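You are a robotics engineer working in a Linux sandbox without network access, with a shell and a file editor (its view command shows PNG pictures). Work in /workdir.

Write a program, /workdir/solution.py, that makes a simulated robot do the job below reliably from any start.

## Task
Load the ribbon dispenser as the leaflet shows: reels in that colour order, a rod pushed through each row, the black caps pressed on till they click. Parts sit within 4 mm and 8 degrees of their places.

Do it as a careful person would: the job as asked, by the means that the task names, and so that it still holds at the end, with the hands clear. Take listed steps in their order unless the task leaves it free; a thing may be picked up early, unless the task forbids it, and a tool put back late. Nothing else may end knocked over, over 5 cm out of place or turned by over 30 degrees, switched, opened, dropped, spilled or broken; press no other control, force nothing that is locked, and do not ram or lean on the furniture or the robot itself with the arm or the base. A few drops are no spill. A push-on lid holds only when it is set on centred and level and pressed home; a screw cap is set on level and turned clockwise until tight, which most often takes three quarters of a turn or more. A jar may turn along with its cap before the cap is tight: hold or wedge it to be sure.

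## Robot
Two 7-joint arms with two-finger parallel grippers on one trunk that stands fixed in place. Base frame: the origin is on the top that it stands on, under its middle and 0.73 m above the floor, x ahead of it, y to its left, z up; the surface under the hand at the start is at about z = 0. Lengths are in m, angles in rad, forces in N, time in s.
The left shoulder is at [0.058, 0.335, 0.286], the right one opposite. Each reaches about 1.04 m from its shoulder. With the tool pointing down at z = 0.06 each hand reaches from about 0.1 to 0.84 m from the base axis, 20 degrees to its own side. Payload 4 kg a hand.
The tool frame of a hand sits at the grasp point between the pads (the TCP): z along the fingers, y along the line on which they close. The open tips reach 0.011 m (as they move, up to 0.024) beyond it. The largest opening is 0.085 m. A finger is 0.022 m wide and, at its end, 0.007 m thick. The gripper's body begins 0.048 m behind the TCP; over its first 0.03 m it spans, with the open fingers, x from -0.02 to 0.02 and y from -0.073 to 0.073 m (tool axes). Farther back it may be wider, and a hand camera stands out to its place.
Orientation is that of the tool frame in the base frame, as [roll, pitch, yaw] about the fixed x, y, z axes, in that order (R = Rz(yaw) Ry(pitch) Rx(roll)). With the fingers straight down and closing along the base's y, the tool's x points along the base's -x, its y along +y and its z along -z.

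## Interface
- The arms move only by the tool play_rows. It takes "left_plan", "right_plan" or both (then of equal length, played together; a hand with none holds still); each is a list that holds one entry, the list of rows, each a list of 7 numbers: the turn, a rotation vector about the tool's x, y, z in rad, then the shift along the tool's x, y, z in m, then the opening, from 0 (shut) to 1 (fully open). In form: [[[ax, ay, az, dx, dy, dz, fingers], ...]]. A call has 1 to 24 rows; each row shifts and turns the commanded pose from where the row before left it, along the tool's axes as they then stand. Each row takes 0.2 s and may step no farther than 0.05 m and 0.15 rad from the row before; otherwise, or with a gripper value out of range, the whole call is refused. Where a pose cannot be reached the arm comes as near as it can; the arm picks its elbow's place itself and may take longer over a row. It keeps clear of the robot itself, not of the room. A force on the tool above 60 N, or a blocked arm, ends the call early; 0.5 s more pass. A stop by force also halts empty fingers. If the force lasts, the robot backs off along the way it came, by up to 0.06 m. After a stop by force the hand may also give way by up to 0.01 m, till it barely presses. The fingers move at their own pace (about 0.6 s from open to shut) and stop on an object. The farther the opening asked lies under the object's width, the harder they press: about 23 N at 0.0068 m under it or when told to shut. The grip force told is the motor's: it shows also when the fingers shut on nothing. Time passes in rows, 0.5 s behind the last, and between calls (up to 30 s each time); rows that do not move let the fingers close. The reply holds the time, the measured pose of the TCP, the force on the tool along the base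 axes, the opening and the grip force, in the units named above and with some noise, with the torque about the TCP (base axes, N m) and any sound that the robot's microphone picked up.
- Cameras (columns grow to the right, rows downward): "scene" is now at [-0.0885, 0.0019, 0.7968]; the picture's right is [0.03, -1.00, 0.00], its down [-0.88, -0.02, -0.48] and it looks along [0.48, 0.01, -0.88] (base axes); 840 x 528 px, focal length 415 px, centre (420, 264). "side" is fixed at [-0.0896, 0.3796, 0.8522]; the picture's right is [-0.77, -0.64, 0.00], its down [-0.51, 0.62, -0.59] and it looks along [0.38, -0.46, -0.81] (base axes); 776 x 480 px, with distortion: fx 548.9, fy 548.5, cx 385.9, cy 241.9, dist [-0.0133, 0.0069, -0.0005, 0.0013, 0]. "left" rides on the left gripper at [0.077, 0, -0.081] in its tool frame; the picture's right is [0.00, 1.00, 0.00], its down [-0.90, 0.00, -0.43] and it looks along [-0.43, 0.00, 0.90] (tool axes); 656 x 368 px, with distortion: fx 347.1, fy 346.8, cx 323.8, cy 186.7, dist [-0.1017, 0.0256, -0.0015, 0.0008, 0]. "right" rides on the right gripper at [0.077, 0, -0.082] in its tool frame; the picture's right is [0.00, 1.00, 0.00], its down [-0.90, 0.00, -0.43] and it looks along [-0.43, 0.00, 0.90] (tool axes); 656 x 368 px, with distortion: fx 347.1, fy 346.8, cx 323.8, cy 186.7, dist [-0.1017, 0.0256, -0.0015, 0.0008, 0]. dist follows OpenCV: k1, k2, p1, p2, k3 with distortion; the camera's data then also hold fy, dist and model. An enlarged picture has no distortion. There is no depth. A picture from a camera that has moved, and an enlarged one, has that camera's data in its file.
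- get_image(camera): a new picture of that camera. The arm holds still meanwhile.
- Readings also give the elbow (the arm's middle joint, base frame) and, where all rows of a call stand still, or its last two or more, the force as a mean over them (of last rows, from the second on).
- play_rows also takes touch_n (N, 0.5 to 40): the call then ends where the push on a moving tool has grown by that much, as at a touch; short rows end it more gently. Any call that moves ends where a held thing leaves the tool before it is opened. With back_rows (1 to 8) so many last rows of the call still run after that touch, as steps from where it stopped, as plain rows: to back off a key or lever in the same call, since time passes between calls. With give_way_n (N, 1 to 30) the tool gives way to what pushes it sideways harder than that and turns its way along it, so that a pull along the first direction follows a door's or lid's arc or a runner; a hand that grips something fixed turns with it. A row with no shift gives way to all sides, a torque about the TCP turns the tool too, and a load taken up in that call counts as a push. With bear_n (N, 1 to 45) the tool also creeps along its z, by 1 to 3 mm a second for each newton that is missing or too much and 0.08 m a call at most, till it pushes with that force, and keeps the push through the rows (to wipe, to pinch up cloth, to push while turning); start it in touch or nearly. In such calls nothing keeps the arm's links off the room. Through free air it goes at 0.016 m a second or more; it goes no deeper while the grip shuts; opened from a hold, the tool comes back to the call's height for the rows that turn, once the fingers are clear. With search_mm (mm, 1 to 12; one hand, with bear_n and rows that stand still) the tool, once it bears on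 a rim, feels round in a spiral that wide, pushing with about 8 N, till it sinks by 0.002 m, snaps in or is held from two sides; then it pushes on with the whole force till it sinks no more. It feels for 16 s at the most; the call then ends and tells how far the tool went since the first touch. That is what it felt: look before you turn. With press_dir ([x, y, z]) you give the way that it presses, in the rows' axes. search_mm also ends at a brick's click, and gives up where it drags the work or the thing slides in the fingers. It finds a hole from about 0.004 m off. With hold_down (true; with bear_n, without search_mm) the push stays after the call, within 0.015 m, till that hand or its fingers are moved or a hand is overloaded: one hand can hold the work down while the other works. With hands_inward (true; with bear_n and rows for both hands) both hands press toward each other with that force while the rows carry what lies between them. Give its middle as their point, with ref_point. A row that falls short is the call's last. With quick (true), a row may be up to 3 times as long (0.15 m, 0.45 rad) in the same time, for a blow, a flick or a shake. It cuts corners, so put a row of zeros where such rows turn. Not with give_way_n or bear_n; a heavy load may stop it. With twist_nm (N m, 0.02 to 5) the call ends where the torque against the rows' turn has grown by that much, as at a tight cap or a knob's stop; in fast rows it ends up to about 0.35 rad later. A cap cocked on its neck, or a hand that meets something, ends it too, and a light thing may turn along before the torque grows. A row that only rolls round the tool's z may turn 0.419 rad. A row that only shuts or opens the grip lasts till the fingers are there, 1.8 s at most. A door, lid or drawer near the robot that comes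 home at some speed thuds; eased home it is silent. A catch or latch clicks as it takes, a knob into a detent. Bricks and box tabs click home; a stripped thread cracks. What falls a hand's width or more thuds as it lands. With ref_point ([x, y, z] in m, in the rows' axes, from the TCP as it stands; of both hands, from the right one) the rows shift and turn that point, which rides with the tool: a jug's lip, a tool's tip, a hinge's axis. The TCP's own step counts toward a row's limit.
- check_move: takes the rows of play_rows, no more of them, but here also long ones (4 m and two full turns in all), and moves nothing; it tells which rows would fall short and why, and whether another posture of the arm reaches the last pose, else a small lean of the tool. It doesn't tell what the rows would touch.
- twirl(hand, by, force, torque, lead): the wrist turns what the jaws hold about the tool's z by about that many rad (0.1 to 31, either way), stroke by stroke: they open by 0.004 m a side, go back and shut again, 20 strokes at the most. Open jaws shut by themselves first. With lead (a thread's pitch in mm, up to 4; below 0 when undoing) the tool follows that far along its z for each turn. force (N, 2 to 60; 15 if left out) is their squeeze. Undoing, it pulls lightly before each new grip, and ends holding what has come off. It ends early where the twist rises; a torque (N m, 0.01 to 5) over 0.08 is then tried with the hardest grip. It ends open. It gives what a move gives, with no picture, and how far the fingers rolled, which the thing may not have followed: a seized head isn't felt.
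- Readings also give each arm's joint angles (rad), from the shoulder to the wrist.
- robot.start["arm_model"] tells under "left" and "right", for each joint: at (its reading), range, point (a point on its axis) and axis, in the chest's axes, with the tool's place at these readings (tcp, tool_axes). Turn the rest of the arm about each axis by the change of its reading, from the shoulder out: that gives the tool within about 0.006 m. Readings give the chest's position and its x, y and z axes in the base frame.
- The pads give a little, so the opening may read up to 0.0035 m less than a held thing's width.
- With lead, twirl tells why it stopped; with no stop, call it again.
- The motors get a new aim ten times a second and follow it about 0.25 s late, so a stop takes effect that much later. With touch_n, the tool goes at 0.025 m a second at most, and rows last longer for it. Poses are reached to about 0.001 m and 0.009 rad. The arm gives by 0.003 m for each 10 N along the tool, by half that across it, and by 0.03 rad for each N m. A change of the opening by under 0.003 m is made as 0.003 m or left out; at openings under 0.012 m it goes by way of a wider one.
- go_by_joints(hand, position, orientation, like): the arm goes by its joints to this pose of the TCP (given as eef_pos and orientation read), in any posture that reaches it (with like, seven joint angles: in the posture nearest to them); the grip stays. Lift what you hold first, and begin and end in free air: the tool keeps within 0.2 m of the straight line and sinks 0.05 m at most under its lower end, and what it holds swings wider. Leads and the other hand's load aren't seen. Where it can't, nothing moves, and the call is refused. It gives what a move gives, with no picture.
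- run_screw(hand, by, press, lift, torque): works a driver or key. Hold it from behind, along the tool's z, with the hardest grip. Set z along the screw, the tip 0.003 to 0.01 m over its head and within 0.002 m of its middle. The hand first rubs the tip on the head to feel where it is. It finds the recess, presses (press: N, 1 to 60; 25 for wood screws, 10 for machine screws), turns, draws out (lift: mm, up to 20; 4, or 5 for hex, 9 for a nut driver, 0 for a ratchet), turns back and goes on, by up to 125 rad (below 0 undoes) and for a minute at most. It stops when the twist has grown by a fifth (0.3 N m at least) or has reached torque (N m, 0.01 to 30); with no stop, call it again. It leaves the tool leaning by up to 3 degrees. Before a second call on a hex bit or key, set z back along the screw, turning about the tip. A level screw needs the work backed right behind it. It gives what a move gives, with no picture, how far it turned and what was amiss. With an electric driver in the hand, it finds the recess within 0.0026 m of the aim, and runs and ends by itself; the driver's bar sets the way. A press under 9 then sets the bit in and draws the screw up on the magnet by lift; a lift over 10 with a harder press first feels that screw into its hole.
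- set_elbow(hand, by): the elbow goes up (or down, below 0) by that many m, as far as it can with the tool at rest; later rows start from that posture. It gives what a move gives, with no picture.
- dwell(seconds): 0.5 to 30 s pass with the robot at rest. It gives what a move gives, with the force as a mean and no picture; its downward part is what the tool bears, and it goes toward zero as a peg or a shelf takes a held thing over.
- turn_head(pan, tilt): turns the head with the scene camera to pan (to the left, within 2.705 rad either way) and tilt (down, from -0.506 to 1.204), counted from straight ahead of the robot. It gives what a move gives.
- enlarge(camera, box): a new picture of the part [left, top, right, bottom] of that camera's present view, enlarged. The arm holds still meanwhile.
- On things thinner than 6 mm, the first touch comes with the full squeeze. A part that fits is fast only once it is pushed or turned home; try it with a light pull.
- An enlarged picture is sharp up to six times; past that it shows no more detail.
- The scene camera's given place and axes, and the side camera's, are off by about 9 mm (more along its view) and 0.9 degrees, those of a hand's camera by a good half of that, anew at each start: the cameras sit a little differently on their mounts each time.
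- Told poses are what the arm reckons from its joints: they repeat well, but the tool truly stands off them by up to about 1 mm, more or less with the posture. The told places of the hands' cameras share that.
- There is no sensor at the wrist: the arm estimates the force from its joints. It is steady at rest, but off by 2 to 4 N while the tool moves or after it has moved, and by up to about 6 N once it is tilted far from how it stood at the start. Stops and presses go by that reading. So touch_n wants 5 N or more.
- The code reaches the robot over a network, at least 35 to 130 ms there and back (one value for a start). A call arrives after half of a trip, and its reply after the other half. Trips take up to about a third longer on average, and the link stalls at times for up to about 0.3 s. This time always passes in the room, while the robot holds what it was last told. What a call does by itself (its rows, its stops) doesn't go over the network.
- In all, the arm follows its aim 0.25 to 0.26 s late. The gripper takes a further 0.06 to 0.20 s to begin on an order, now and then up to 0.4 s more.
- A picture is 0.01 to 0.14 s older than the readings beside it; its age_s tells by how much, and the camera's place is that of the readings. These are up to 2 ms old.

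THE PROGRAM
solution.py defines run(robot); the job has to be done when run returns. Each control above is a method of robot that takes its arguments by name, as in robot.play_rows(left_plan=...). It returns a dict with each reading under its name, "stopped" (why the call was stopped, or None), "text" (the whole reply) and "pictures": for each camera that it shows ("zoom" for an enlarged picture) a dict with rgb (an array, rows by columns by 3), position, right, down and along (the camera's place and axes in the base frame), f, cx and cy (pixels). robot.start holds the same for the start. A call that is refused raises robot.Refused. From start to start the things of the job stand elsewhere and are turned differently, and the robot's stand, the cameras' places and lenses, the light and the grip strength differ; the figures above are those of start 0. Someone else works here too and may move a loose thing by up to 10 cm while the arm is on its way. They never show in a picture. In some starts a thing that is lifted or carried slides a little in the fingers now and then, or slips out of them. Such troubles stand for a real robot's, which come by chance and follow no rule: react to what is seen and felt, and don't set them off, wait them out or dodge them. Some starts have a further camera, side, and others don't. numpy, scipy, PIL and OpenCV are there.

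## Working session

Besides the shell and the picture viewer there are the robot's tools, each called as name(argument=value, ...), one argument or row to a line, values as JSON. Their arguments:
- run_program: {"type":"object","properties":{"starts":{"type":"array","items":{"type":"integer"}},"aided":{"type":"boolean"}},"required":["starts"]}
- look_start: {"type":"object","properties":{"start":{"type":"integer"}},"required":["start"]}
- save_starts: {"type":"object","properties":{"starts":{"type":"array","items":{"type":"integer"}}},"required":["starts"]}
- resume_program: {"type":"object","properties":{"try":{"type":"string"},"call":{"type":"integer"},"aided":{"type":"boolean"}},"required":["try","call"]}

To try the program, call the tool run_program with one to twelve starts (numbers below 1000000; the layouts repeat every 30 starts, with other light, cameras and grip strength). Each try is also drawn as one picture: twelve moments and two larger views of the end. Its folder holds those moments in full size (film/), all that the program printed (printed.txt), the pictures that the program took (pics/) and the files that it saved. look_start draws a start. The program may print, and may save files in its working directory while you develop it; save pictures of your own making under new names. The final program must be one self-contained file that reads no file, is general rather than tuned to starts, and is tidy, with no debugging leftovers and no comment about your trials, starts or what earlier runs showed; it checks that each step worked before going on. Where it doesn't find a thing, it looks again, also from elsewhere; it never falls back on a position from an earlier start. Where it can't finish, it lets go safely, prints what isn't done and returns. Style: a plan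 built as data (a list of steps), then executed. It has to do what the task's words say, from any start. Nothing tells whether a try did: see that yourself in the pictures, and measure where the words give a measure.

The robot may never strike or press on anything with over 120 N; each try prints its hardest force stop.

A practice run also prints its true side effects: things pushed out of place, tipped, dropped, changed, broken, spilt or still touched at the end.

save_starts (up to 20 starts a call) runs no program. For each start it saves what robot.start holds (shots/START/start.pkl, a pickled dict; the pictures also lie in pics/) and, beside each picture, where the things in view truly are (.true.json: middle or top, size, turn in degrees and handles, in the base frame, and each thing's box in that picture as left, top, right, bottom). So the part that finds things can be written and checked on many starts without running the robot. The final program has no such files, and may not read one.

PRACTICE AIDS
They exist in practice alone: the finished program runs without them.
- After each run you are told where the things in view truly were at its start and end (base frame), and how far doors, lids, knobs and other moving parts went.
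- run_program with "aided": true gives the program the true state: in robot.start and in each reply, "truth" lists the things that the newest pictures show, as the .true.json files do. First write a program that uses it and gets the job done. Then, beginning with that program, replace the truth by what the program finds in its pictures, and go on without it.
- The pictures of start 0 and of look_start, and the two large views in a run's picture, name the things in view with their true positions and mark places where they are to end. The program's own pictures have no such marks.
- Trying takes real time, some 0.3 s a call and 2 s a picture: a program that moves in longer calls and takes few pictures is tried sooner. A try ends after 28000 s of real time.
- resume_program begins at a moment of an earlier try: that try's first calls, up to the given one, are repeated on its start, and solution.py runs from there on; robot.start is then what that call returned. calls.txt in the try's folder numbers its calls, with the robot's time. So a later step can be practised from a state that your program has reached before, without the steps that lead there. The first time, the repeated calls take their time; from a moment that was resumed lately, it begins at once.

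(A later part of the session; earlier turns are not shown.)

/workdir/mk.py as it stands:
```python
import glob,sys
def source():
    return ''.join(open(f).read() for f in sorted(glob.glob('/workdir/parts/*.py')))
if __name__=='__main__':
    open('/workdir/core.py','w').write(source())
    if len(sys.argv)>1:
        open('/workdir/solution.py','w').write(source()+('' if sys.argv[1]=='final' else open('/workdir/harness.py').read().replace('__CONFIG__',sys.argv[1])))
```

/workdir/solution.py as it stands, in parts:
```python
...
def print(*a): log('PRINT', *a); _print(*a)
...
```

resume_program(
  try="054_start41066",
  call=171,
)

```text
start 41066: the program ran to its end; ended at 819 s after 317 calls; force stops 0; side effects: none; picture: runs/055_start41066/film.png
truly, at the start (base frame, m): green ribbon reel middle [0.292, 0.296, 0.036], turned 0.0 degrees; teal ribbon reel middle [0.387, 0.14, 0.036], turned 0.0 degrees; blue ribbon reel middle [0.292, 0.192, 0.036], turned 0.0 degrees; purple ribbon reel middle [0.387, 0.244, 0.036], turned 0.0 degrees; wooden rod middle [0.253, -0.238, 0.027], turned -157.0 degrees; pink ribbon reel middle [0.292, 0.244, 0.036], turned 0.0 degrees; red ribbon reel middle [0.387, 0.296, 0.036], turned 0.0 degrees; orange ribbon reel middle [0.292, 0.14, 0.036], turned 0.0 degrees; yellow ribbon reel middle [0.387, 0.192, 0.036], turned 0.0 degrees; wooden rod middle [0.211, -0.238, 0.027], turned -157.0 degrees; black end cap middle [0.222, 0.104, 0.022], turned 0.0 degrees; black end cap middle [0.222, 0.159, 0.022], turned 0.0 degrees; ribbon dispenser middle [0.335, -0.02, 0.036], turned -90.0 degrees; ribbon work board middle [0.325, -0.02, 0.013], turned -90.0 degrees; ribbon leaflet middle [0.588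, -0.086, 0.133], turned -90.0 degrees
truly, at the end (base frame, m): green ribbon reel middle [0.295, 0.028, 0.042], turned 0.0 degrees; teal ribbon reel middle [0.294, -0.004, 0.042], turned 0.0 degrees; blue ribbon reel middle [0.294, -0.036, 0.042], turned 0.0 degrees; purple ribbon reel middle [0.294, -0.067, 0.042], turned 0.0 degrees; wooden rod middle [0.374, -0.025, 0.041], turned -180.0 degrees; pink ribbon reel middle [0.374, 0.029, 0.042], turned 0.0 degrees; red ribbon reel middle [0.375, -0.004, 0.042], turned 0.0 degrees; orange ribbon reel middle [0.373, -0.035, 0.042], turned 0.0 degrees; yellow ribbon reel middle [0.374, -0.068, 0.042], turned 0.0 degrees; wooden rod middle [0.294, -0.026, 0.041], turned -180.0 degrees; black end cap middle [0.294, 0.063, 0.041], turned 0.0 degrees; black end cap middle [0.374, 0.063, 0.041], turned 179.0 degrees
teal reel of the near row: the teal reel needs a better grip
Done: the dispenser is loaded.
```

```bash
cd /workdir && awk '/STEP teal/,/STEP green/' runs/055_start41066/log.txt | cut -c1-190 | head -50; echo; cat o1.txt | tail -70
```

```text
STEP teal reel of the near row try 1 call 76 t 439.1 real 122 cpu 56
   sightings [80, 81] teal reel 0.41[262  -1  28] 0.34[262 -32  28]
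   sightings [80, 81] green reel 0.74[294 300  28]
   sightings [80, 81] teal reel 0.40[262  -8  28]
   inspect [84, 87] teal reel score 0.29 at [268.2 -29.8   0.4] axis [-0.84, 0.02, -0.54] 
   sightings [88, 89, 90, 91, 92, 93] teal reel 0.59[43 47 28] 0.35[263 -18  28]
   ELBOW call 96 left [303.1 289.1 627. ] [263.9 245.9 644.1]
   inspect [95, 99] teal reel score 0.62 at [42.5 44.4 22.2] axis [0.89, 0.46, 0.01] 
   GRASP teal reel axis [0.9, 0.0, -0.4] tilt 0.54 room -1.2
   feel left 103 calls 1 True [ 0.6 -0.1  0.1] F [ 2.5 -0.2  1.3] w 66.4
   fit [107] scene 0.75 [333.4 -20.2  -1.3] 
PRINT teal reel of the near row: the teal reel needs a better grip
   check_hold [109] teal reel score 0.61 at [85.5 88.4 90. ] axis [0.88, 0.47, -0.03] 
   feel left 112 calls 3 False [-0.1 -0.  12.3] F [ 1.4 -0.7  0.8] w 47.6
   fit [121] scene 0.74 [333.4 -20.2  -1.7] 
   shows_done 122 scene yellow reel True 0.68 0.69
   shows_done 122 scene orange reel True 0.62 0.64
   shows_done 122 scene red reel True 0.76 0.75
   shows_done 122 scene pink reel True 0.77 0.77
   shows_done 122 scene purple reel True 0.71 0.72
   shows_done 122 scene blue reel True 0.69 0.69
STEP teal reel of the near row try 2 call 122 t 509.1 real 173 cpu 71
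   inspect [125, 128] teal reel score 0.61 at [ 338.6 -165.    35.6] axis [0.71, 0.7, -0.0] 
   GRASP teal reel axis [-1.0, -0.0, 0.0] tilt 0.00 room 19.4
   feel left 132 calls 1 True [-0.2  0.1 -0.2] F [ 1.9 -1.2  1.6] w 66.4
   fit [135] scene 0.75 [333.4 -20.2  -1.3] 
   check_hold [137] teal reel score 0.60 at [292.9  -1.9  95.7] axis [0.01, 1.0, -0.01] 
   feel left 139 calls 1 True [-0.   0.9  0.5] F [2.2 2.5 3.9] w 47.2
   shows_done 142 left teal reel True 0.53 0.53
STEP green reel of the near row try 1 call 142 t 543.6 real 192 cpu 74

50 runs; agreement pct [57. 63. 75.] err [1.  2.2 2.2] starts [  0 381   2   6   3   2   1   0   0   0   1   0   0   0   0   0   0   0   4]
042_start21265 [('right', 0, 0.57, 0.9, 18), ('right', 1, 0.58, 0.9, 18), ('right', 2, 0.59, 0.9, 18), ('right', 3, 0.57, 0.9, 18)]
054_start41198 [('right', 1, 0.76, 0.6, 10)]
```

```bash
cd /workdir && python3 mk.py final && cp solution.py final_v3.py && rm -rf parts_bak_v3 && cp -r parts parts_bak_v3 && wc -l solution.py && python3 -c "print([(51001+33*k,(51001+33*k)%30) for k in range(10)])"
```

```text
1787 solution.py
[(51001, 1), (51034, 4), (51067, 7), (51100, 10), (51133, 13), (51166, 16), (51199, 19), (51232, 22), (51265, 25), (51298, 28)]
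```

run_program(
  starts=[41132,41099,51001,51034,51067,51100,51133,51166,51199,51232,51265,51298],
)

```text
start 41132: the program ran to its end; ended at 585 s after 364 calls; force stops 0; side effects: none; picture: runs/056_start41132/film.png
truly, at the start (base frame, m): green ribbon reel middle [0.242, 0.296, 0.036], turned 0.0 degrees; teal ribbon reel middle [0.337, 0.14, 0.036], turned 0.0 degrees; blue ribbon reel middle [0.242, 0.192, 0.036], turned 0.0 degrees; purple ribbon reel middle [0.337, 0.244, 0.036], turned 0.0 degrees; wooden rod middle [0.203, -0.238, 0.027], turned -157.0 degrees; pink ribbon reel middle [0.242, 0.244, 0.036], turned 0.0 degrees; red ribbon reel middle [0.337, 0.296, 0.036], turned 0.0 degrees; orange ribbon reel middle [0.242, 0.14, 0.036], turned 0.0 degrees; yellow ribbon reel middle [0.337, 0.192, 0.036], turned 0.0 degrees; wooden rod middle [0.161, -0.238, 0.027], turned -157.0 degrees; black end cap middle [0.172, 0.104, 0.022], turned 0.0 degrees; black end cap middle [0.172, 0.159, 0.022], turned 0.0 degrees; ribbon leaflet middle [0.558, 0.0, 0.133], turned -89.0 degrees; ribbon dispenser middle [0.285, -0.02, 0.036], turned -90.0 degrees; ribbon work board middle [0.275, -0.02, 0.013], turned -90.0 degrees
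truly, at the end (base frame, m): green ribbon reel middle [0.244, 0.029, 0.042], turned -180.0 degrees; teal ribbon reel middle [0.246, -0.003, 0.042], turned 0.0 degrees; blue ribbon reel middle [0.246, -0.036, 0.042], turned 0.0 degrees; purple ribbon reel middle [0.245, -0.067, 0.042], turned 0.0 degrees; wooden rod middle [0.324, -0.026, 0.041], turned -180.0 degrees; pink ribbon reel middle [0.324, 0.029, 0.042], turned -180.0 degrees; red ribbon reel middle [0.326, -0.003, 0.042], turned 0.0 degrees; orange ribbon reel middle [0.324, -0.035, 0.042], turned 0.0 degrees; yellow ribbon reel middle [0.326, -0.067, 0.042], turned 0.0 degrees; wooden rod middle [0.245, -0.025, 0.041], turned -180.0 degrees; black end cap middle [0.244, 0.063, 0.041], turned 0.0 degrees; black end cap middle [0.324, 0.063, 0.041], turned 0.0 degrees
red reel of the far row: the red reel slipped out of the fingers
Done: the dispenser is loaded.

start 41099: the program ran to its end; ended at 581 s after 348 calls; force stops 0; side effects: none; picture: runs/056_start41099/film.png
truly, at the start (base frame, m): green ribbon reel middle [0.242, 0.296, 0.036], turned 0.0 degrees; teal ribbon reel middle [0.337, 0.14, 0.036], turned 0.0 degrees; blue ribbon reel middle [0.242, 0.192, 0.036], turned 0.0 degrees; purple ribbon reel middle [0.337, 0.244, 0.036], turned 0.0 degrees; wooden rod middle [0.203, -0.238, 0.027], turned -157.0 degrees; pink ribbon reel middle [0.242, 0.244, 0.036], turned 0.0 degrees; red ribbon reel middle [0.337, 0.296, 0.036], turned 0.0 degrees; orange ribbon reel middle [0.242, 0.14, 0.036], turned 0.0 degrees; yellow ribbon reel middle [0.337, 0.192, 0.036], turned 0.0 degrees; wooden rod middle [0.161, -0.238, 0.027], turned -157.0 degrees; black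 end cap middle [0.172, 0.104, 0.022], turned 0.0 degrees; black end cap middle [0.172, 0.159, 0.022], turned 0.0 degrees; ribbon leaflet middle [0.554, -0.055, 0.133], turned -88.0 degrees; ribbon dispenser middle [0.285, -0.02, 0.036], turned -90.0 degrees; ribbon work board middle [0.275, -0.02, 0.013], turned -90.0 degrees
truly, at the end (base frame, m): green ribbon reel middle [0.244, 0.029, 0.042], turned 180.0 degrees; teal ribbon reel middle [0.244, -0.004, 0.042], turned -1.0 degrees; blue ribbon reel middle [0.245, -0.035, 0.042], turned 0.0 degrees; purple ribbon reel middle [0.245, -0.067, 0.042], turned 0.0 degrees; wooden rod middle [0.324, -0.025, 0.041], turned -180.0 degrees; pink ribbon reel middle [0.323, 0.028, 0.042], turned -180.0 degrees; red ribbon reel middle [0.324, -0.004, 0.042], turned 0.0 degrees; orange ribbon reel middle [0.324, -0.036, 0.042], turned 0.0 degrees; yellow ribbon reel middle [0.323, -0.067, 0.042], turned 0.0 degrees; wooden rod middle [0.245, -0.025, 0.041], turned 180.0 degrees; black end cap middle [0.245, 0.064, 0.041], turned 0.0 degrees; black end cap middle [0.324, 0.064, 0.041], turned 0.0 degrees
Done: the dispenser is loaded.

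start 51001: the program ran to its end; ended at 675 s after 399 calls; force stops 0; side effects: none; picture: runs/056_start51001/film.png
truly, at the start (base frame, m): green ribbon reel middle [0.292, 0.346, 0.036], turned 0.0 degrees; teal ribbon reel middle [0.387, 0.19, 0.036], turned 0.0 degrees; blue ribbon reel middle [0.292, 0.242, 0.036], turned 0.0 degrees; purple ribbon reel middle [0.387, 0.294, 0.036], turned 0.0 degrees; wooden rod middle [0.253, -0.187, 0.027], turned -157.0 degrees; pink ribbon reel middle [0.292, 0.294, 0.036], turned 0.0 degrees; red ribbon reel middle [0.387, 0.346, 0.036], turned 0.0 degrees; orange ribbon reel middle [0.292, 0.19, 0.036], turned 0.0 degrees; yellow ribbon reel middle [0.387, 0.242, 0.036], turned 0.0 degrees; wooden rod middle [0.211, -0.188, 0.027], turned -157.0 degrees; black end cap middle [0.222, 0.154, 0.022], turned 0.0 degrees; black end cap middle [0.222, 0.209, 0.022], turned 0.0 degrees; ribbon dispenser middle [0.335, 0.03, 0.036], turned -90.0 degrees; ribbon work board middle [0.325, 0.03, 0.013], turned -90.0 degrees; ribbon leaflet middle [0.599, -0.017, 0.133], turned -86.0 degrees
truly, at the end (base frame, m): green ribbon reel middle [0.296, 0.079, 0.042], turned 0.0 degrees; teal ribbon reel middle [0.296, 0.047, 0.042], turned 0.0 degrees; blue ribbon reel middle [0.296, 0.015, 0.042], turned 0.0 degrees; purple ribbon reel middle [0.295, -0.017, 0.042], turned 0.0 degrees; wooden rod middle [0.295, 0.025, 0.041], turned -180.0 degrees; pink ribbon reel middle [0.374, 0.079, 0.042], turned 180.0 degrees; red ribbon reel middle [0.376, 0.047, 0.042], turned 0.0 degrees; orange ribbon reel middle [0.376, 0.015, 0.042], turned 0.0 degrees; yellow ribbon reel middle [0.376, -0.017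, 0.042], turned 0.0 degrees; wooden rod middle [0.375, 0.025, 0.041], turned -180.0 degrees; black end cap middle [0.295, 0.114, 0.041], turned 0.0 degrees; black end cap middle [0.375, 0.114, 0.041], turned 1.0 degrees
Done: the dispenser is loaded.

start 51034: the program ran to its end; ended at 581 s after 344 calls; force stops 0; side effects: none; picture: runs/056_start51034/film.png
truly, at the start (base frame, m): green ribbon reel middle [0.242, 0.296, 0.036], turned 0.0 degrees; teal ribbon reel middle [0.337, 0.14, 0.036], turned 0.0 degrees; blue ribbon reel middle [0.242, 0.192, 0.036], turned 0.0 degrees; purple ribbon reel middle [0.337, 0.244, 0.036], turned 0.0 degrees; wooden rod middle [0.203, -0.238, 0.027], turned -157.0 degrees; pink ribbon reel middle [0.242, 0.244, 0.036], turned 0.0 degrees; red ribbon reel middle [0.337, 0.296, 0.036], turned 0.0 degrees; orange ribbon reel middle [0.242, 0.14, 0.036], turned 0.0 degrees; yellow ribbon reel middle [0.337, 0.192, 0.036], turned 0.0 degrees; wooden rod middle [0.161, -0.238, 0.027], turned -157.0 degrees; black end cap middle [0.172, 0.104, 0.022], turned 0.0 degrees; black end cap middle [0.172, 0.159, 0.022], turned 0.0 degrees; ribbon leaflet middle [0.554, 0.026, 0.133], turned -87.0 degrees; ribbon dispenser middle [0.285, -0.02, 0.036], turned -90.0 degrees; ribbon work board middle [0.275, -0.02, 0.013], turned -90.0 degrees
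truly, at the end (base frame, m): green ribbon reel middle [0.245, 0.029, 0.042], turned -180.0 degrees; teal ribbon reel middle [0.246, -0.003, 0.042], turned 0.0 degrees; blue ribbon reel middle [0.245, -0.035, 0.042], turned -180.0 degrees; purple ribbon reel middle [0.246, -0.067, 0.042], turned 0.0 degrees; wooden rod middle [0.325, -0.025, 0.041], turned -180.0 degrees; pink ribbon reel middle [0.325, 0.029, 0.042], turned -180.0 degrees; red ribbon reel middle [0.326, -0.003, 0.042], turned 0.0 degrees; orange ribbon reel middle [0.325, -0.036, 0.042], turned 0.0 degrees; yellow ribbon reel middle [0.326, -0.067, 0.042], turned 0.0 degrees; wooden rod middle [0.245, -0.026, 0.041], turned -180.0 degrees; black end cap middle [0.325, 0.064, 0.041], turned 0.0 degrees; black end cap middle [0.245, 0.063, 0.041], turned 0.0 degrees
Done: the dispenser is loaded.

start 51067: the program ran to its end; ended at 580 s after 346 calls; force stops 0; side effects: none; picture: runs/056_start51067/film.png
truly, at the start (base frame, m): green ribbon reel middle [0.292, 0.346, 0.036], turned 0.0 degrees; teal ribbon reel middle [0.387, 0.19, 0.036], turned 0.0 degrees; blue ribbon reel middle [0.292, 0.242, 0.036], turned 0.0 degrees; purple ribbon reel middle [0.387, 0.294, 0.036], turned 0.0 degrees; wooden rod middle [0.253, -0.187, 0.027], turned -157.0 degrees; pink ribbon reel middle [0.292, 0.294, 0.036], turned 0.0 degrees; red ribbon reel middle [0.387, 0.346, 0.036], turned 0.0 degrees; orange ribbon reel middle [0.292, 0.19, 0.036], turned 0.0 degrees; yellow ribbon reel middle [0.387, 0.242, 0.036], turned 0.0 degrees; wooden rod middle [0.211, -0.188, 0.027], turned -157.0 degrees; black end cap middle [0.222, 0.154, 0.022], turned 0.0 degrees; black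 end cap middle [0.222, 0.209, 0.022], turned 0.0 degrees; ribbon dispenser middle [0.335, 0.03, 0.036], turned -90.0 degrees; ribbon work board middle [0.325, 0.03, 0.013], turned -90.0 degrees; ribbon leaflet middle [0.611, -0.013, 0.133], turned -91.0 degrees
truly, at the end (base frame, m): green ribbon reel middle [0.294, 0.079, 0.042], turned -180.0 degrees; teal ribbon reel middle [0.296, 0.046, 0.042], turned 0.0 degrees; blue ribbon reel middle [0.295, 0.015, 0.042], turned 0.0 degrees; purple ribbon reel middle [0.296, -0.017, 0.042], turned 0.0 degrees; wooden rod middle [0.375, 0.025, 0.041], turned -180.0 degrees; pink ribbon reel middle [0.374, 0.079, 0.042], turned -180.0 degrees; red ribbon reel middle [0.376, 0.047, 0.042], turned 0.0 degrees; orange ribbon reel middle [0.375, 0.015, 0.042], turned 0.0 degrees; yellow ribbon reel middle [0.376, -0.017, 0.042], turned 0.0 degrees; wooden rod middle [0.295, 0.024, 0.041], turned -180.0 degrees; black end cap middle [0.295, 0.113, 0.041], turned 1.0 degrees; black end cap middle [0.375, 0.114, 0.041], turned 9.0 degrees
Done: the dispenser is loaded.

start 51100: the program ran to its end; ended at 550 s after 344 calls; force stops 0; side effects: none; picture: runs/056_start51100/film.png
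truly, at the start (base frame, m): green ribbon reel middle [0.292, 0.196, 0.036], turned 0.0 degrees; teal ribbon reel middle [0.387, 0.04, 0.036], turned 0.0 degrees; blue ribbon reel middle [0.292, 0.092, 0.036], turned 0.0 degrees; purple ribbon reel middle [0.387, 0.144, 0.036], turned 0.0 degrees; wooden rod middle [0.253, -0.337, 0.027], turned -157.0 degrees; pink ribbon reel middle [0.292, 0.144, 0.036], turned 0.0 degrees; red ribbon reel middle [0.387, 0.196, 0.036], turned 0.0 degrees; orange ribbon reel middle [0.292, 0.04, 0.036], turned 0.0 degrees; yellow ribbon reel middle [0.387, 0.092, 0.036], turned 0.0 degrees; wooden rod middle [0.211, -0.338, 0.027], turned -157.0 degrees; black end cap middle [0.222, 0.004, 0.022], turned 0.0 degrees; black end cap middle [0.222, 0.059, 0.022], turned 0.0 degrees; ribbon dispenser middle [0.335, -0.12, 0.036], turned -90.0 degrees; ribbon leaflet middle [0.598, -0.057, 0.133], turned -85.0 degrees; ribbon work board middle [0.325, -0.12, 0.013], turned -90.0 degrees
truly, at the end (base frame, m): green ribbon reel middle [0.296, -0.071, 0.042], turned 0.0 degrees; teal ribbon reel middle [0.296, -0.103, 0.042], turned 0.0 degrees; blue ribbon reel middle [0.296, -0.135, 0.042], turned 0.0 degrees; purple ribbon reel middle [0.296, -0.167, 0.042], turned 0.0 degrees; wooden rod middle [0.376, -0.125, 0.041], turned -180.0 degrees; pink ribbon reel middle [0.376, -0.071, 0.042], turned 0.0 degrees; red ribbon reel middle [0.376, -0.103, 0.042], turned 0.0 degrees; orange ribbon reel middle [0.376, -0.135, 0.042], turned 0.0 degrees; yellow ribbon reel middle [0.376, -0.166, 0.042], turned 0.0 degrees; wooden rod middle [0.296, -0.125, 0.041], turned -180.0 degrees; black end cap middle [0.376, -0.036, 0.041],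 turned 0.0 degrees; black end cap middle [0.295, -0.036, 0.041], turned 0.0 degrees; ribbon dispenser middle [0.335, -0.119, 0.036], turned -90.0 degrees
Done: the dispenser is loaded.

start 51133: the program ran to its end; ended at 930 s after 536 calls; force stops 0; side effects: none; picture: runs/056_start51133/film.png
truly, at the start (base frame, m): green ribbon reel middle [0.292, 0.246, 0.036], turned 0.0 degrees; teal ribbon reel middle [0.387, 0.09, 0.036], turned 0.0 degrees; blue ribbon reel middle [0.292, 0.142, 0.036], turned 0.0 degrees; purple ribbon reel middle [0.387, 0.194, 0.036], turned 0.0 degrees; wooden rod middle [0.253, -0.287, 0.027], turned -157.0 degrees; pink ribbon reel middle [0.292, 0.194, 0.036], turned 0.0 degrees; red ribbon reel middle [0.387, 0.246, 0.036], turned 0.0 degrees; orange ribbon reel middle [0.292, 0.09, 0.036], turned 0.0 degrees; yellow ribbon reel middle [0.387, 0.142, 0.036], turned 0.0 degrees; wooden rod middle [0.211, -0.288, 0.027], turned -157.0 degrees; black end cap middle [0.222, 0.054, 0.022], turned 0.0 degrees; black end cap middle [0.222, 0.109, 0.022], turned 0.0 degrees; ribbon leaflet middle [0.591, -0.066, 0.133], turned -94.0 degrees; ribbon dispenser middle [0.335, -0.07, 0.036], turned -90.0 degrees; ribbon work board middle [0.325, -0.07, 0.013], turned -90.0 degrees
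truly, at the end (base frame, m): green ribbon reel middle [0.296, -0.021, 0.042], turned -180.0 degrees; teal ribbon reel middle [0.296, -0.053, 0.042], turned 0.0 degrees; blue ribbon reel middle [0.296, -0.085, 0.042], turned -180.0 degrees; purple ribbon reel middle [0.295, -0.117, 0.042], turned 0.0 degrees; wooden rod middle [0.375, -0.075, 0.041], turned -180.0 degrees; pink ribbon reel middle [0.376, -0.022, 0.042], turned 0.0 degrees; red ribbon reel middle [0.376, -0.053, 0.042], turned 0.0 degrees; orange ribbon reel middle [0.376, -0.085, 0.042], turned 0.0 degrees; yellow ribbon reel middle [0.376, -0.117, 0.042], turned 0.0 degrees; wooden rod middle [0.295, -0.075, 0.041], turned -180.0 degrees; black end cap middle [0.295, 0.014, 0.041], turned 0.0 degrees; black end cap middle [0.375, 0.013, 0.041], turned 0.0 degrees
blue reel of the near row: the blue reel slipped out of the fingers
blue reel of the near row: the blue reel needs a better grip
teal reel of the near row: the teal reel slipped out of the fingers
teal reel of the near row: the fingers did not shut on the teal reel as they should
green reel of the near row: the green reel slipped out of the fingers
green reel of the near row: the green reel needs a better grip
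Once more: the green reel slipped out of the fingers
green reel of the near row: the green reel slipped out of the fingers
green reel of the near row: the green reel needs a better grip
Done: the dispenser is loaded.

start 51166: the program ran to its end; ended at 595 s after 363 calls; force stops 0; side effects: none; picture: runs/056_start51166/film.png
truly, at the start (base frame, m): green ribbon reel middle [0.242, 0.296, 0.036], turned 0.0 degrees; teal ribbon reel middle [0.337, 0.14, 0.036], turned 0.0 degrees; blue ribbon reel middle [0.242, 0.192, 0.036], turned 0.0 degrees; purple ribbon reel middle [0.337, 0.244, 0.036], turned 0.0 degrees; wooden rod middle [0.203, -0.238, 0.027], turned -157.0 degrees; pink ribbon reel middle [0.242, 0.244, 0.036], turned 0.0 degrees; red ribbon reel middle [0.337, 0.296, 0.036], turned 0.0 degrees; orange ribbon reel middle [0.242, 0.14, 0.036], turned 0.0 degrees; yellow ribbon reel middle [0.337, 0.192, 0.036], turned 0.0 degrees; wooden rod middle [0.161, -0.238, 0.027], turned -157.0 degrees; black end cap middle [0.172, 0.104, 0.022], turned 0.0 degrees; black end cap middle [0.172, 0.159, 0.022], turned 0.0 degrees; ribbon leaflet middle [0.551, -0.022, 0.133], turned -91.0 degrees; ribbon dispenser middle [0.285, -0.02, 0.036], turned -90.0 degrees; ribbon work board middle [0.275, -0.02, 0.013], turned -90.0 degrees
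truly, at the end (base frame, m): green ribbon reel middle [0.244, 0.029, 0.042], turned -180.0 degrees; teal ribbon reel middle [0.244, -0.004, 0.042], turned 0.0 degrees; blue ribbon reel middle [0.245, -0.035, 0.042], turned 0.0 degrees; purple ribbon reel middle [0.244, -0.067, 0.042], turned 0.0 degrees; wooden rod middle [0.325, -0.025, 0.041], turned -180.0 degrees; pink ribbon reel middle [0.325, 0.029, 0.042], turned -180.0 degrees; red ribbon reel middle [0.324, -0.003, 0.042], turned 0.0 degrees; orange ribbon reel middle [0.324, -0.035, 0.042], turned 0.0 degrees; yellow ribbon reel middle [0.324, -0.067, 0.042], turned 0.0 degrees; wooden rod middle [0.244, -0.025, 0.041], turned -180.0 degrees; black end cap middle [0.324, 0.064, 0.041], turned 0.0 degrees; black end cap middle [0.244, 0.064, 0.041], turned 180.0 degrees
Done: the dispenser is loaded.

start 51199: the program ran to its end; ended at 578 s after 352 calls; force stops 0; side effects: none; picture: runs/056_start51199/film.png
truly, at the start (base frame, m): green ribbon reel middle [0.242, 0.246, 0.036], turned 0.0 degrees; teal ribbon reel middle [0.337, 0.09, 0.036], turned 0.0 degrees; blue ribbon reel middle [0.242, 0.142, 0.036], turned 0.0 degrees; purple ribbon reel middle [0.337, 0.194, 0.036], turned 0.0 degrees; wooden rod middle [0.203, -0.288, 0.027], turned -157.0 degrees; pink ribbon reel middle [0.242, 0.194, 0.036], turned 0.0 degrees; red ribbon reel middle [0.337, 0.246, 0.036], turned 0.0 degrees; orange ribbon reel middle [0.242, 0.09, 0.036], turned 0.0 degrees; yellow ribbon reel middle [0.337, 0.142, 0.036], turned 0.0 degrees; wooden rod middle [0.161, -0.288, 0.027], turned -157.0 degrees; black end cap middle [0.172, 0.054, 0.022], turned 0.0 degrees; black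 end cap middle [0.172, 0.109, 0.022], turned 0.0 degrees; ribbon leaflet middle [0.542, -0.147, 0.133], turned -90.0 degrees; ribbon dispenser middle [0.285, -0.07, 0.036], turned -90.0 degrees; ribbon work board middle [0.275, -0.07, 0.013], turned -90.0 degrees
truly, at the end (base frame, m): green ribbon reel middle [0.244, -0.022, 0.042], turned -180.0 degrees; teal ribbon reel middle [0.246, -0.054, 0.042], turned 0.0 degrees; blue ribbon reel middle [0.246, -0.086, 0.042], turned 0.0 degrees; purple ribbon reel middle [0.245, -0.117, 0.042], turned 0.0 degrees; wooden rod middle [0.324, -0.075, 0.041], turned -180.0 degrees; pink ribbon reel middle [0.325, -0.021, 0.042], turned 0.0 degrees; red ribbon reel middle [0.324, -0.053, 0.042], turned 0.0 degrees; orange ribbon reel middle [0.324, -0.086, 0.042], turned 0.0 degrees; yellow ribbon reel middle [0.325, -0.117, 0.042], turned 0.0 degrees; wooden rod middle [0.245, -0.076, 0.041], turned -180.0 degrees; black end cap middle [0.244, 0.013, 0.041], turned 0.0 degrees; black end cap middle [0.324, 0.014, 0.041], turned 0.0 degrees; ribbon leaflet middle [0.542, -0.147, 0.133], turned -90.0 degrees
Done: the dispenser is loaded.

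start 51232: the program ran to its end; ended at 560 s after 349 calls; force stops 0; side effects: none; picture: runs/056_start51232/film.png
truly, at the start (base frame, m): green ribbon reel middle [0.242, 0.296, 0.036], turned 0.0 degrees; teal ribbon reel middle [0.337, 0.14, 0.036], turned 0.0 degrees; blue ribbon reel middle [0.242, 0.192, 0.036], turned 0.0 degrees; purple ribbon reel middle [0.337, 0.244, 0.036], turned 0.0 degrees; wooden rod middle [0.203, -0.238, 0.027], turned -157.0 degrees; pink ribbon reel middle [0.242, 0.244, 0.036], turned 0.0 degrees; red ribbon reel middle [0.337, 0.296, 0.036], turned 0.0 degrees; orange ribbon reel middle [0.242, 0.14, 0.036], turned 0.0 degrees; yellow ribbon reel middle [0.337, 0.192, 0.036], turned 0.0 degrees; wooden rod middle [0.161, -0.238, 0.027], turned -157.0 degrees; black end cap middle [0.172, 0.104, 0.022], turned 0.0 degrees; black end cap middle [0.172, 0.159, 0.022], turned 0.0 degrees; ribbon leaflet middle [0.527, -0.081, 0.133], turned -89.0 degrees; ribbon dispenser middle [0.285, -0.02, 0.036], turned -90.0 degrees; ribbon work board middle [0.275, -0.02, 0.013], turned -90.0 degrees
truly, at the end (base frame, m): green ribbon reel middle [0.244, 0.029, 0.042], turned -180.0 degrees; teal ribbon reel middle [0.246, -0.004, 0.042], turned 0.0 degrees; blue ribbon reel middle [0.244, -0.035, 0.042], turned 180.0 degrees; purple ribbon reel middle [0.246, -0.067, 0.042], turned 0.0 degrees; wooden rod middle [0.325, -0.025, 0.041], turned 180.0 degrees; pink ribbon reel middle [0.324, 0.029, 0.042], turned 180.0 degrees; red ribbon reel middle [0.326, -0.004, 0.042], turned 0.0 degrees; orange ribbon reel middle [0.326, -0.036, 0.042], turned 0.0 degrees; yellow ribbon reel middle [0.325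, -0.067, 0.042], turned 0.0 degrees; wooden rod middle [0.245, -0.025, 0.041], turned -180.0 degrees; black end cap middle [0.325, 0.064, 0.041], turned 0.0 degrees; black end cap middle [0.245, 0.064, 0.041], turned 0.0 degrees
Done: the dispenser is loaded.

start 51265: the program ran to its end; ended at 581 s after 351 calls; force stops 0; side effects: none; picture: runs/056_start51265/film.png
truly, at the start (base frame, m): green ribbon reel middle [0.242, 0.246, 0.036], turned 0.0 degrees; teal ribbon reel middle [0.337, 0.09, 0.036], turned 0.0 degrees; blue ribbon reel middle [0.242, 0.142, 0.036], turned 0.0 degrees; purple ribbon reel middle [0.337, 0.194, 0.036], turned 0.0 degrees; wooden rod middle [0.203, -0.288, 0.027], turned -157.0 degrees; pink ribbon reel middle [0.242, 0.194, 0.036], turned 0.0 degrees; red ribbon reel middle [0.337, 0.246, 0.036], turned 0.0 degrees; orange ribbon reel middle [0.242, 0.09, 0.036], turned 0.0 degrees; yellow ribbon reel middle [0.337, 0.142, 0.036], turned 0.0 degrees; wooden rod middle [0.161, -0.288, 0.027], turned -157.0 degrees; black end cap middle [0.172, 0.054, 0.022], turned 0.0 degrees; black end cap middle [0.172, 0.109, 0.022], turned 0.0 degrees; ribbon leaflet middle [0.538, -0.146, 0.133], turned -86.0 degrees; ribbon dispenser middle [0.285, -0.07, 0.036], turned -90.0 degrees; ribbon work board middle [0.275, -0.07, 0.013], turned -90.0 degrees
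truly, at the end (base frame, m): green ribbon reel middle [0.245, -0.022, 0.042], turned -180.0 degrees; teal ribbon reel middle [0.245, -0.053, 0.042], turned 0.0 degrees; blue ribbon reel middle [0.246, -0.085, 0.042], turned 0.0 degrees; purple ribbon reel middle [0.245, -0.117, 0.042], turned 0.0 degrees; wooden rod middle [0.325, -0.075, 0.041], turned -180.0 degrees; pink ribbon reel middle [0.324, -0.021, 0.042], turned 180.0 degrees; red ribbon reel middle [0.326, -0.054, 0.042], turned 0.0 degrees; orange ribbon reel middle [0.326, -0.085, 0.042], turned 0.0 degrees; yellow ribbon reel middle [0.326, -0.117, 0.042], turned 0.0 degrees; wooden rod middle [0.245, -0.075, 0.041], turned -180.0 degrees; black end cap middle [0.245, 0.014, 0.041], turned 0.0 degrees; black end cap middle [0.325, 0.014, 0.041], turned 0.0 degrees; ribbon leaflet middle [0.538, -0.146, 0.133], turned -86.0 degrees
Done: the dispenser is loaded.

start 51298: the program ran to its end; ended at 546 s after 349 calls; force stops 0; side effects: none; picture: runs/056_start51298/film.png
truly, at the start (base frame, m): green ribbon reel middle [0.292, 0.246, 0.036], turned 0.0 degrees; teal ribbon reel middle [0.387, 0.09, 0.036], turned 0.0 degrees; blue ribbon reel middle [0.292, 0.142, 0.036], turned 0.0 degrees; purple ribbon reel middle [0.387, 0.194, 0.036], turned 0.0 degrees; wooden rod middle [0.253, -0.288, 0.027], turned -157.0 degrees; pink ribbon reel middle [0.292, 0.194, 0.036], turned 0.0 degrees; red ribbon reel middle [0.387, 0.246, 0.036], turned 0.0 degrees; orange ribbon reel middle [0.292, 0.09, 0.036], turned 0.0 degrees; yellow ribbon reel middle [0.387, 0.142, 0.036], turned 0.0 degrees; wooden rod middle [0.211, -0.288, 0.027], turned -157.0 degrees; black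 end cap middle [0.222, 0.054, 0.022], turned 0.0 degrees; black end cap middle [0.222, 0.109, 0.022], turned 0.0 degrees; ribbon dispenser middle [0.335, -0.07, 0.036], turned -90.0 degrees; ribbon leaflet middle [0.59, -0.025, 0.133], turned -93.0 degrees; ribbon work board middle [0.325, -0.07, 0.013], turned -90.0 degrees
truly, at the end (base frame, m): green ribbon reel middle [0.296, -0.021, 0.042], turned 0.0 degrees; teal ribbon reel middle [0.296, -0.053, 0.042], turned 0.0 degrees; blue ribbon reel middle [0.295, -0.085, 0.042], turned 0.0 degrees; purple ribbon reel middle [0.296, -0.117, 0.042], turned 0.0 degrees; wooden rod middle [0.375, -0.075, 0.041], turned 180.0 degrees; pink ribbon reel middle [0.376, -0.021, 0.042], turned 0.0 degrees; red ribbon reel middle [0.376, -0.054, 0.042], turned 0.0 degrees; orange ribbon reel middle [0.376, -0.085, 0.042], turned 0.0 degrees; yellow ribbon reel middle [0.376, -0.117, 0.042], turned 0.0 degrees; wooden rod middle [0.295, -0.075, 0.041], turned -180.0 degrees; black end cap middle [0.375, 0.014, 0.041], turned 1.0 degrees; black end cap middle [0.295, 0.014, 0.041], turned 0.0 degrees
Done: the dispenser is loaded.
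```

View /workdir/runs/056_start51133/film.png

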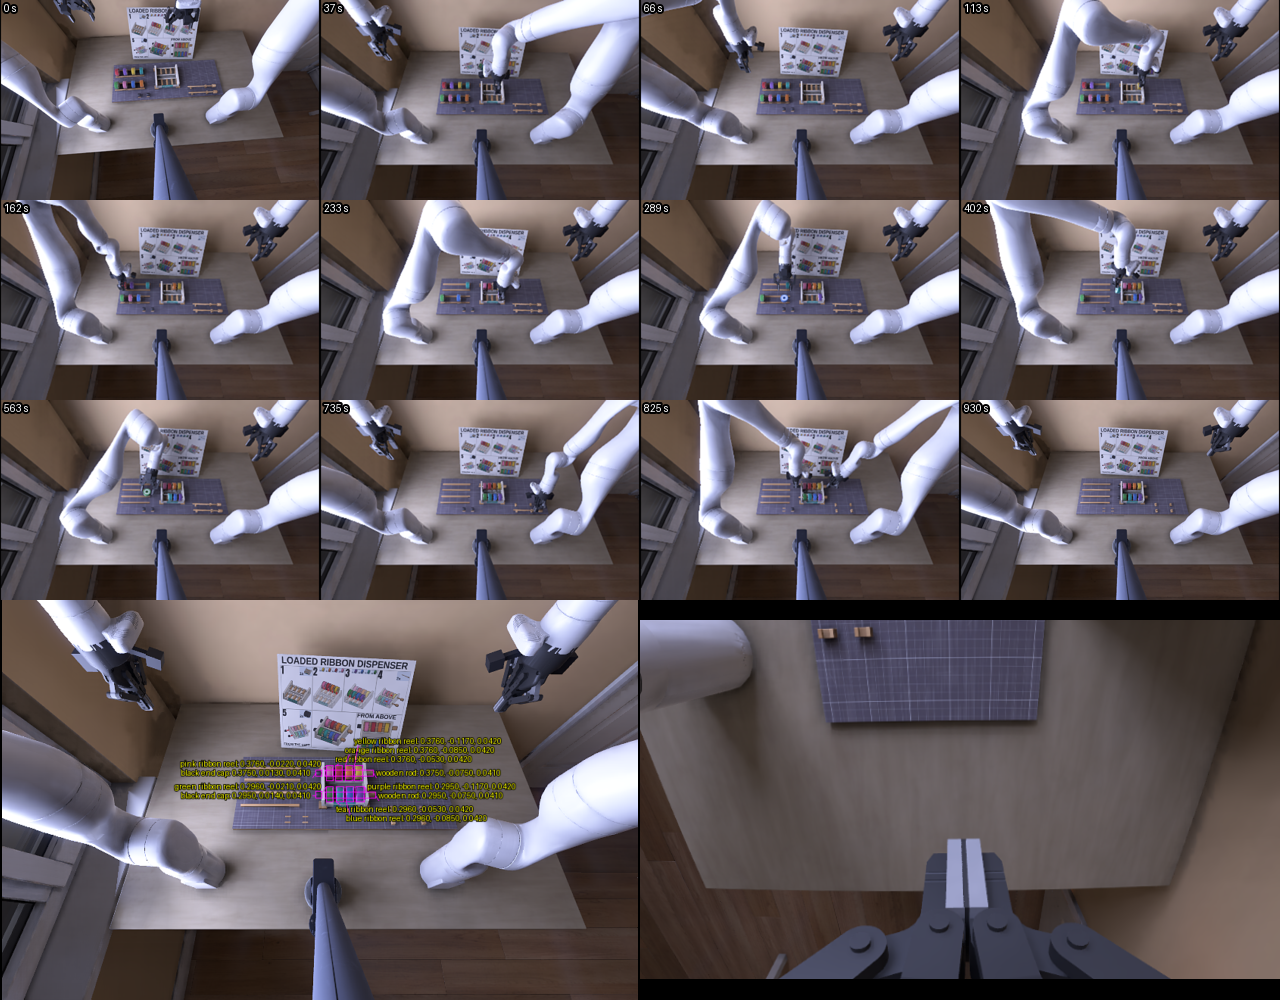

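```bash
cd /workdir; ls runs/056_start51133 runs/056_start51133/film; for r in runs/056_*; do echo $r $(grep -c . $r/printed.txt) $(tail -1 $r/calls.txt); done; cmp solution.py final_v3.py && echo same
```

```text
runs/056_start51133:
calls.txt
film
film.png
pics
printed.txt
solution.py

runs/056_start51133/film:
00_0s.png
01_37s.png
02_66s.png
03_113s.png
04_162s.png
05_233s.png
06_289s.png
07_402s.png
08_563s.png
09_735s.png
10_825s.png
11_930s.png
runs/056_start41099 1 348 580.5 s enlarge
runs/056_start41132 2 364 585.0 s enlarge
runs/056_start51001 1 399 675.2 s enlarge
runs/056_start51034 1 344 580.5 s enlarge
runs/056_start51067 1 346 580.1 s enlarge
runs/056_start51100 1 344 550.0 s enlarge
runs/056_start51133 10 536 929.7 s enlarge
runs/056_start51166 1 363 595.1 s enlarge
runs/056_start51199 1 352 577.9 s enlarge
runs/056_start51232 1 349 560.2 s enlarge
runs/056_start51265 1 351 581.4 s enlarge
runs/056_start51298 1 349 546.0 s enlarge
same
```

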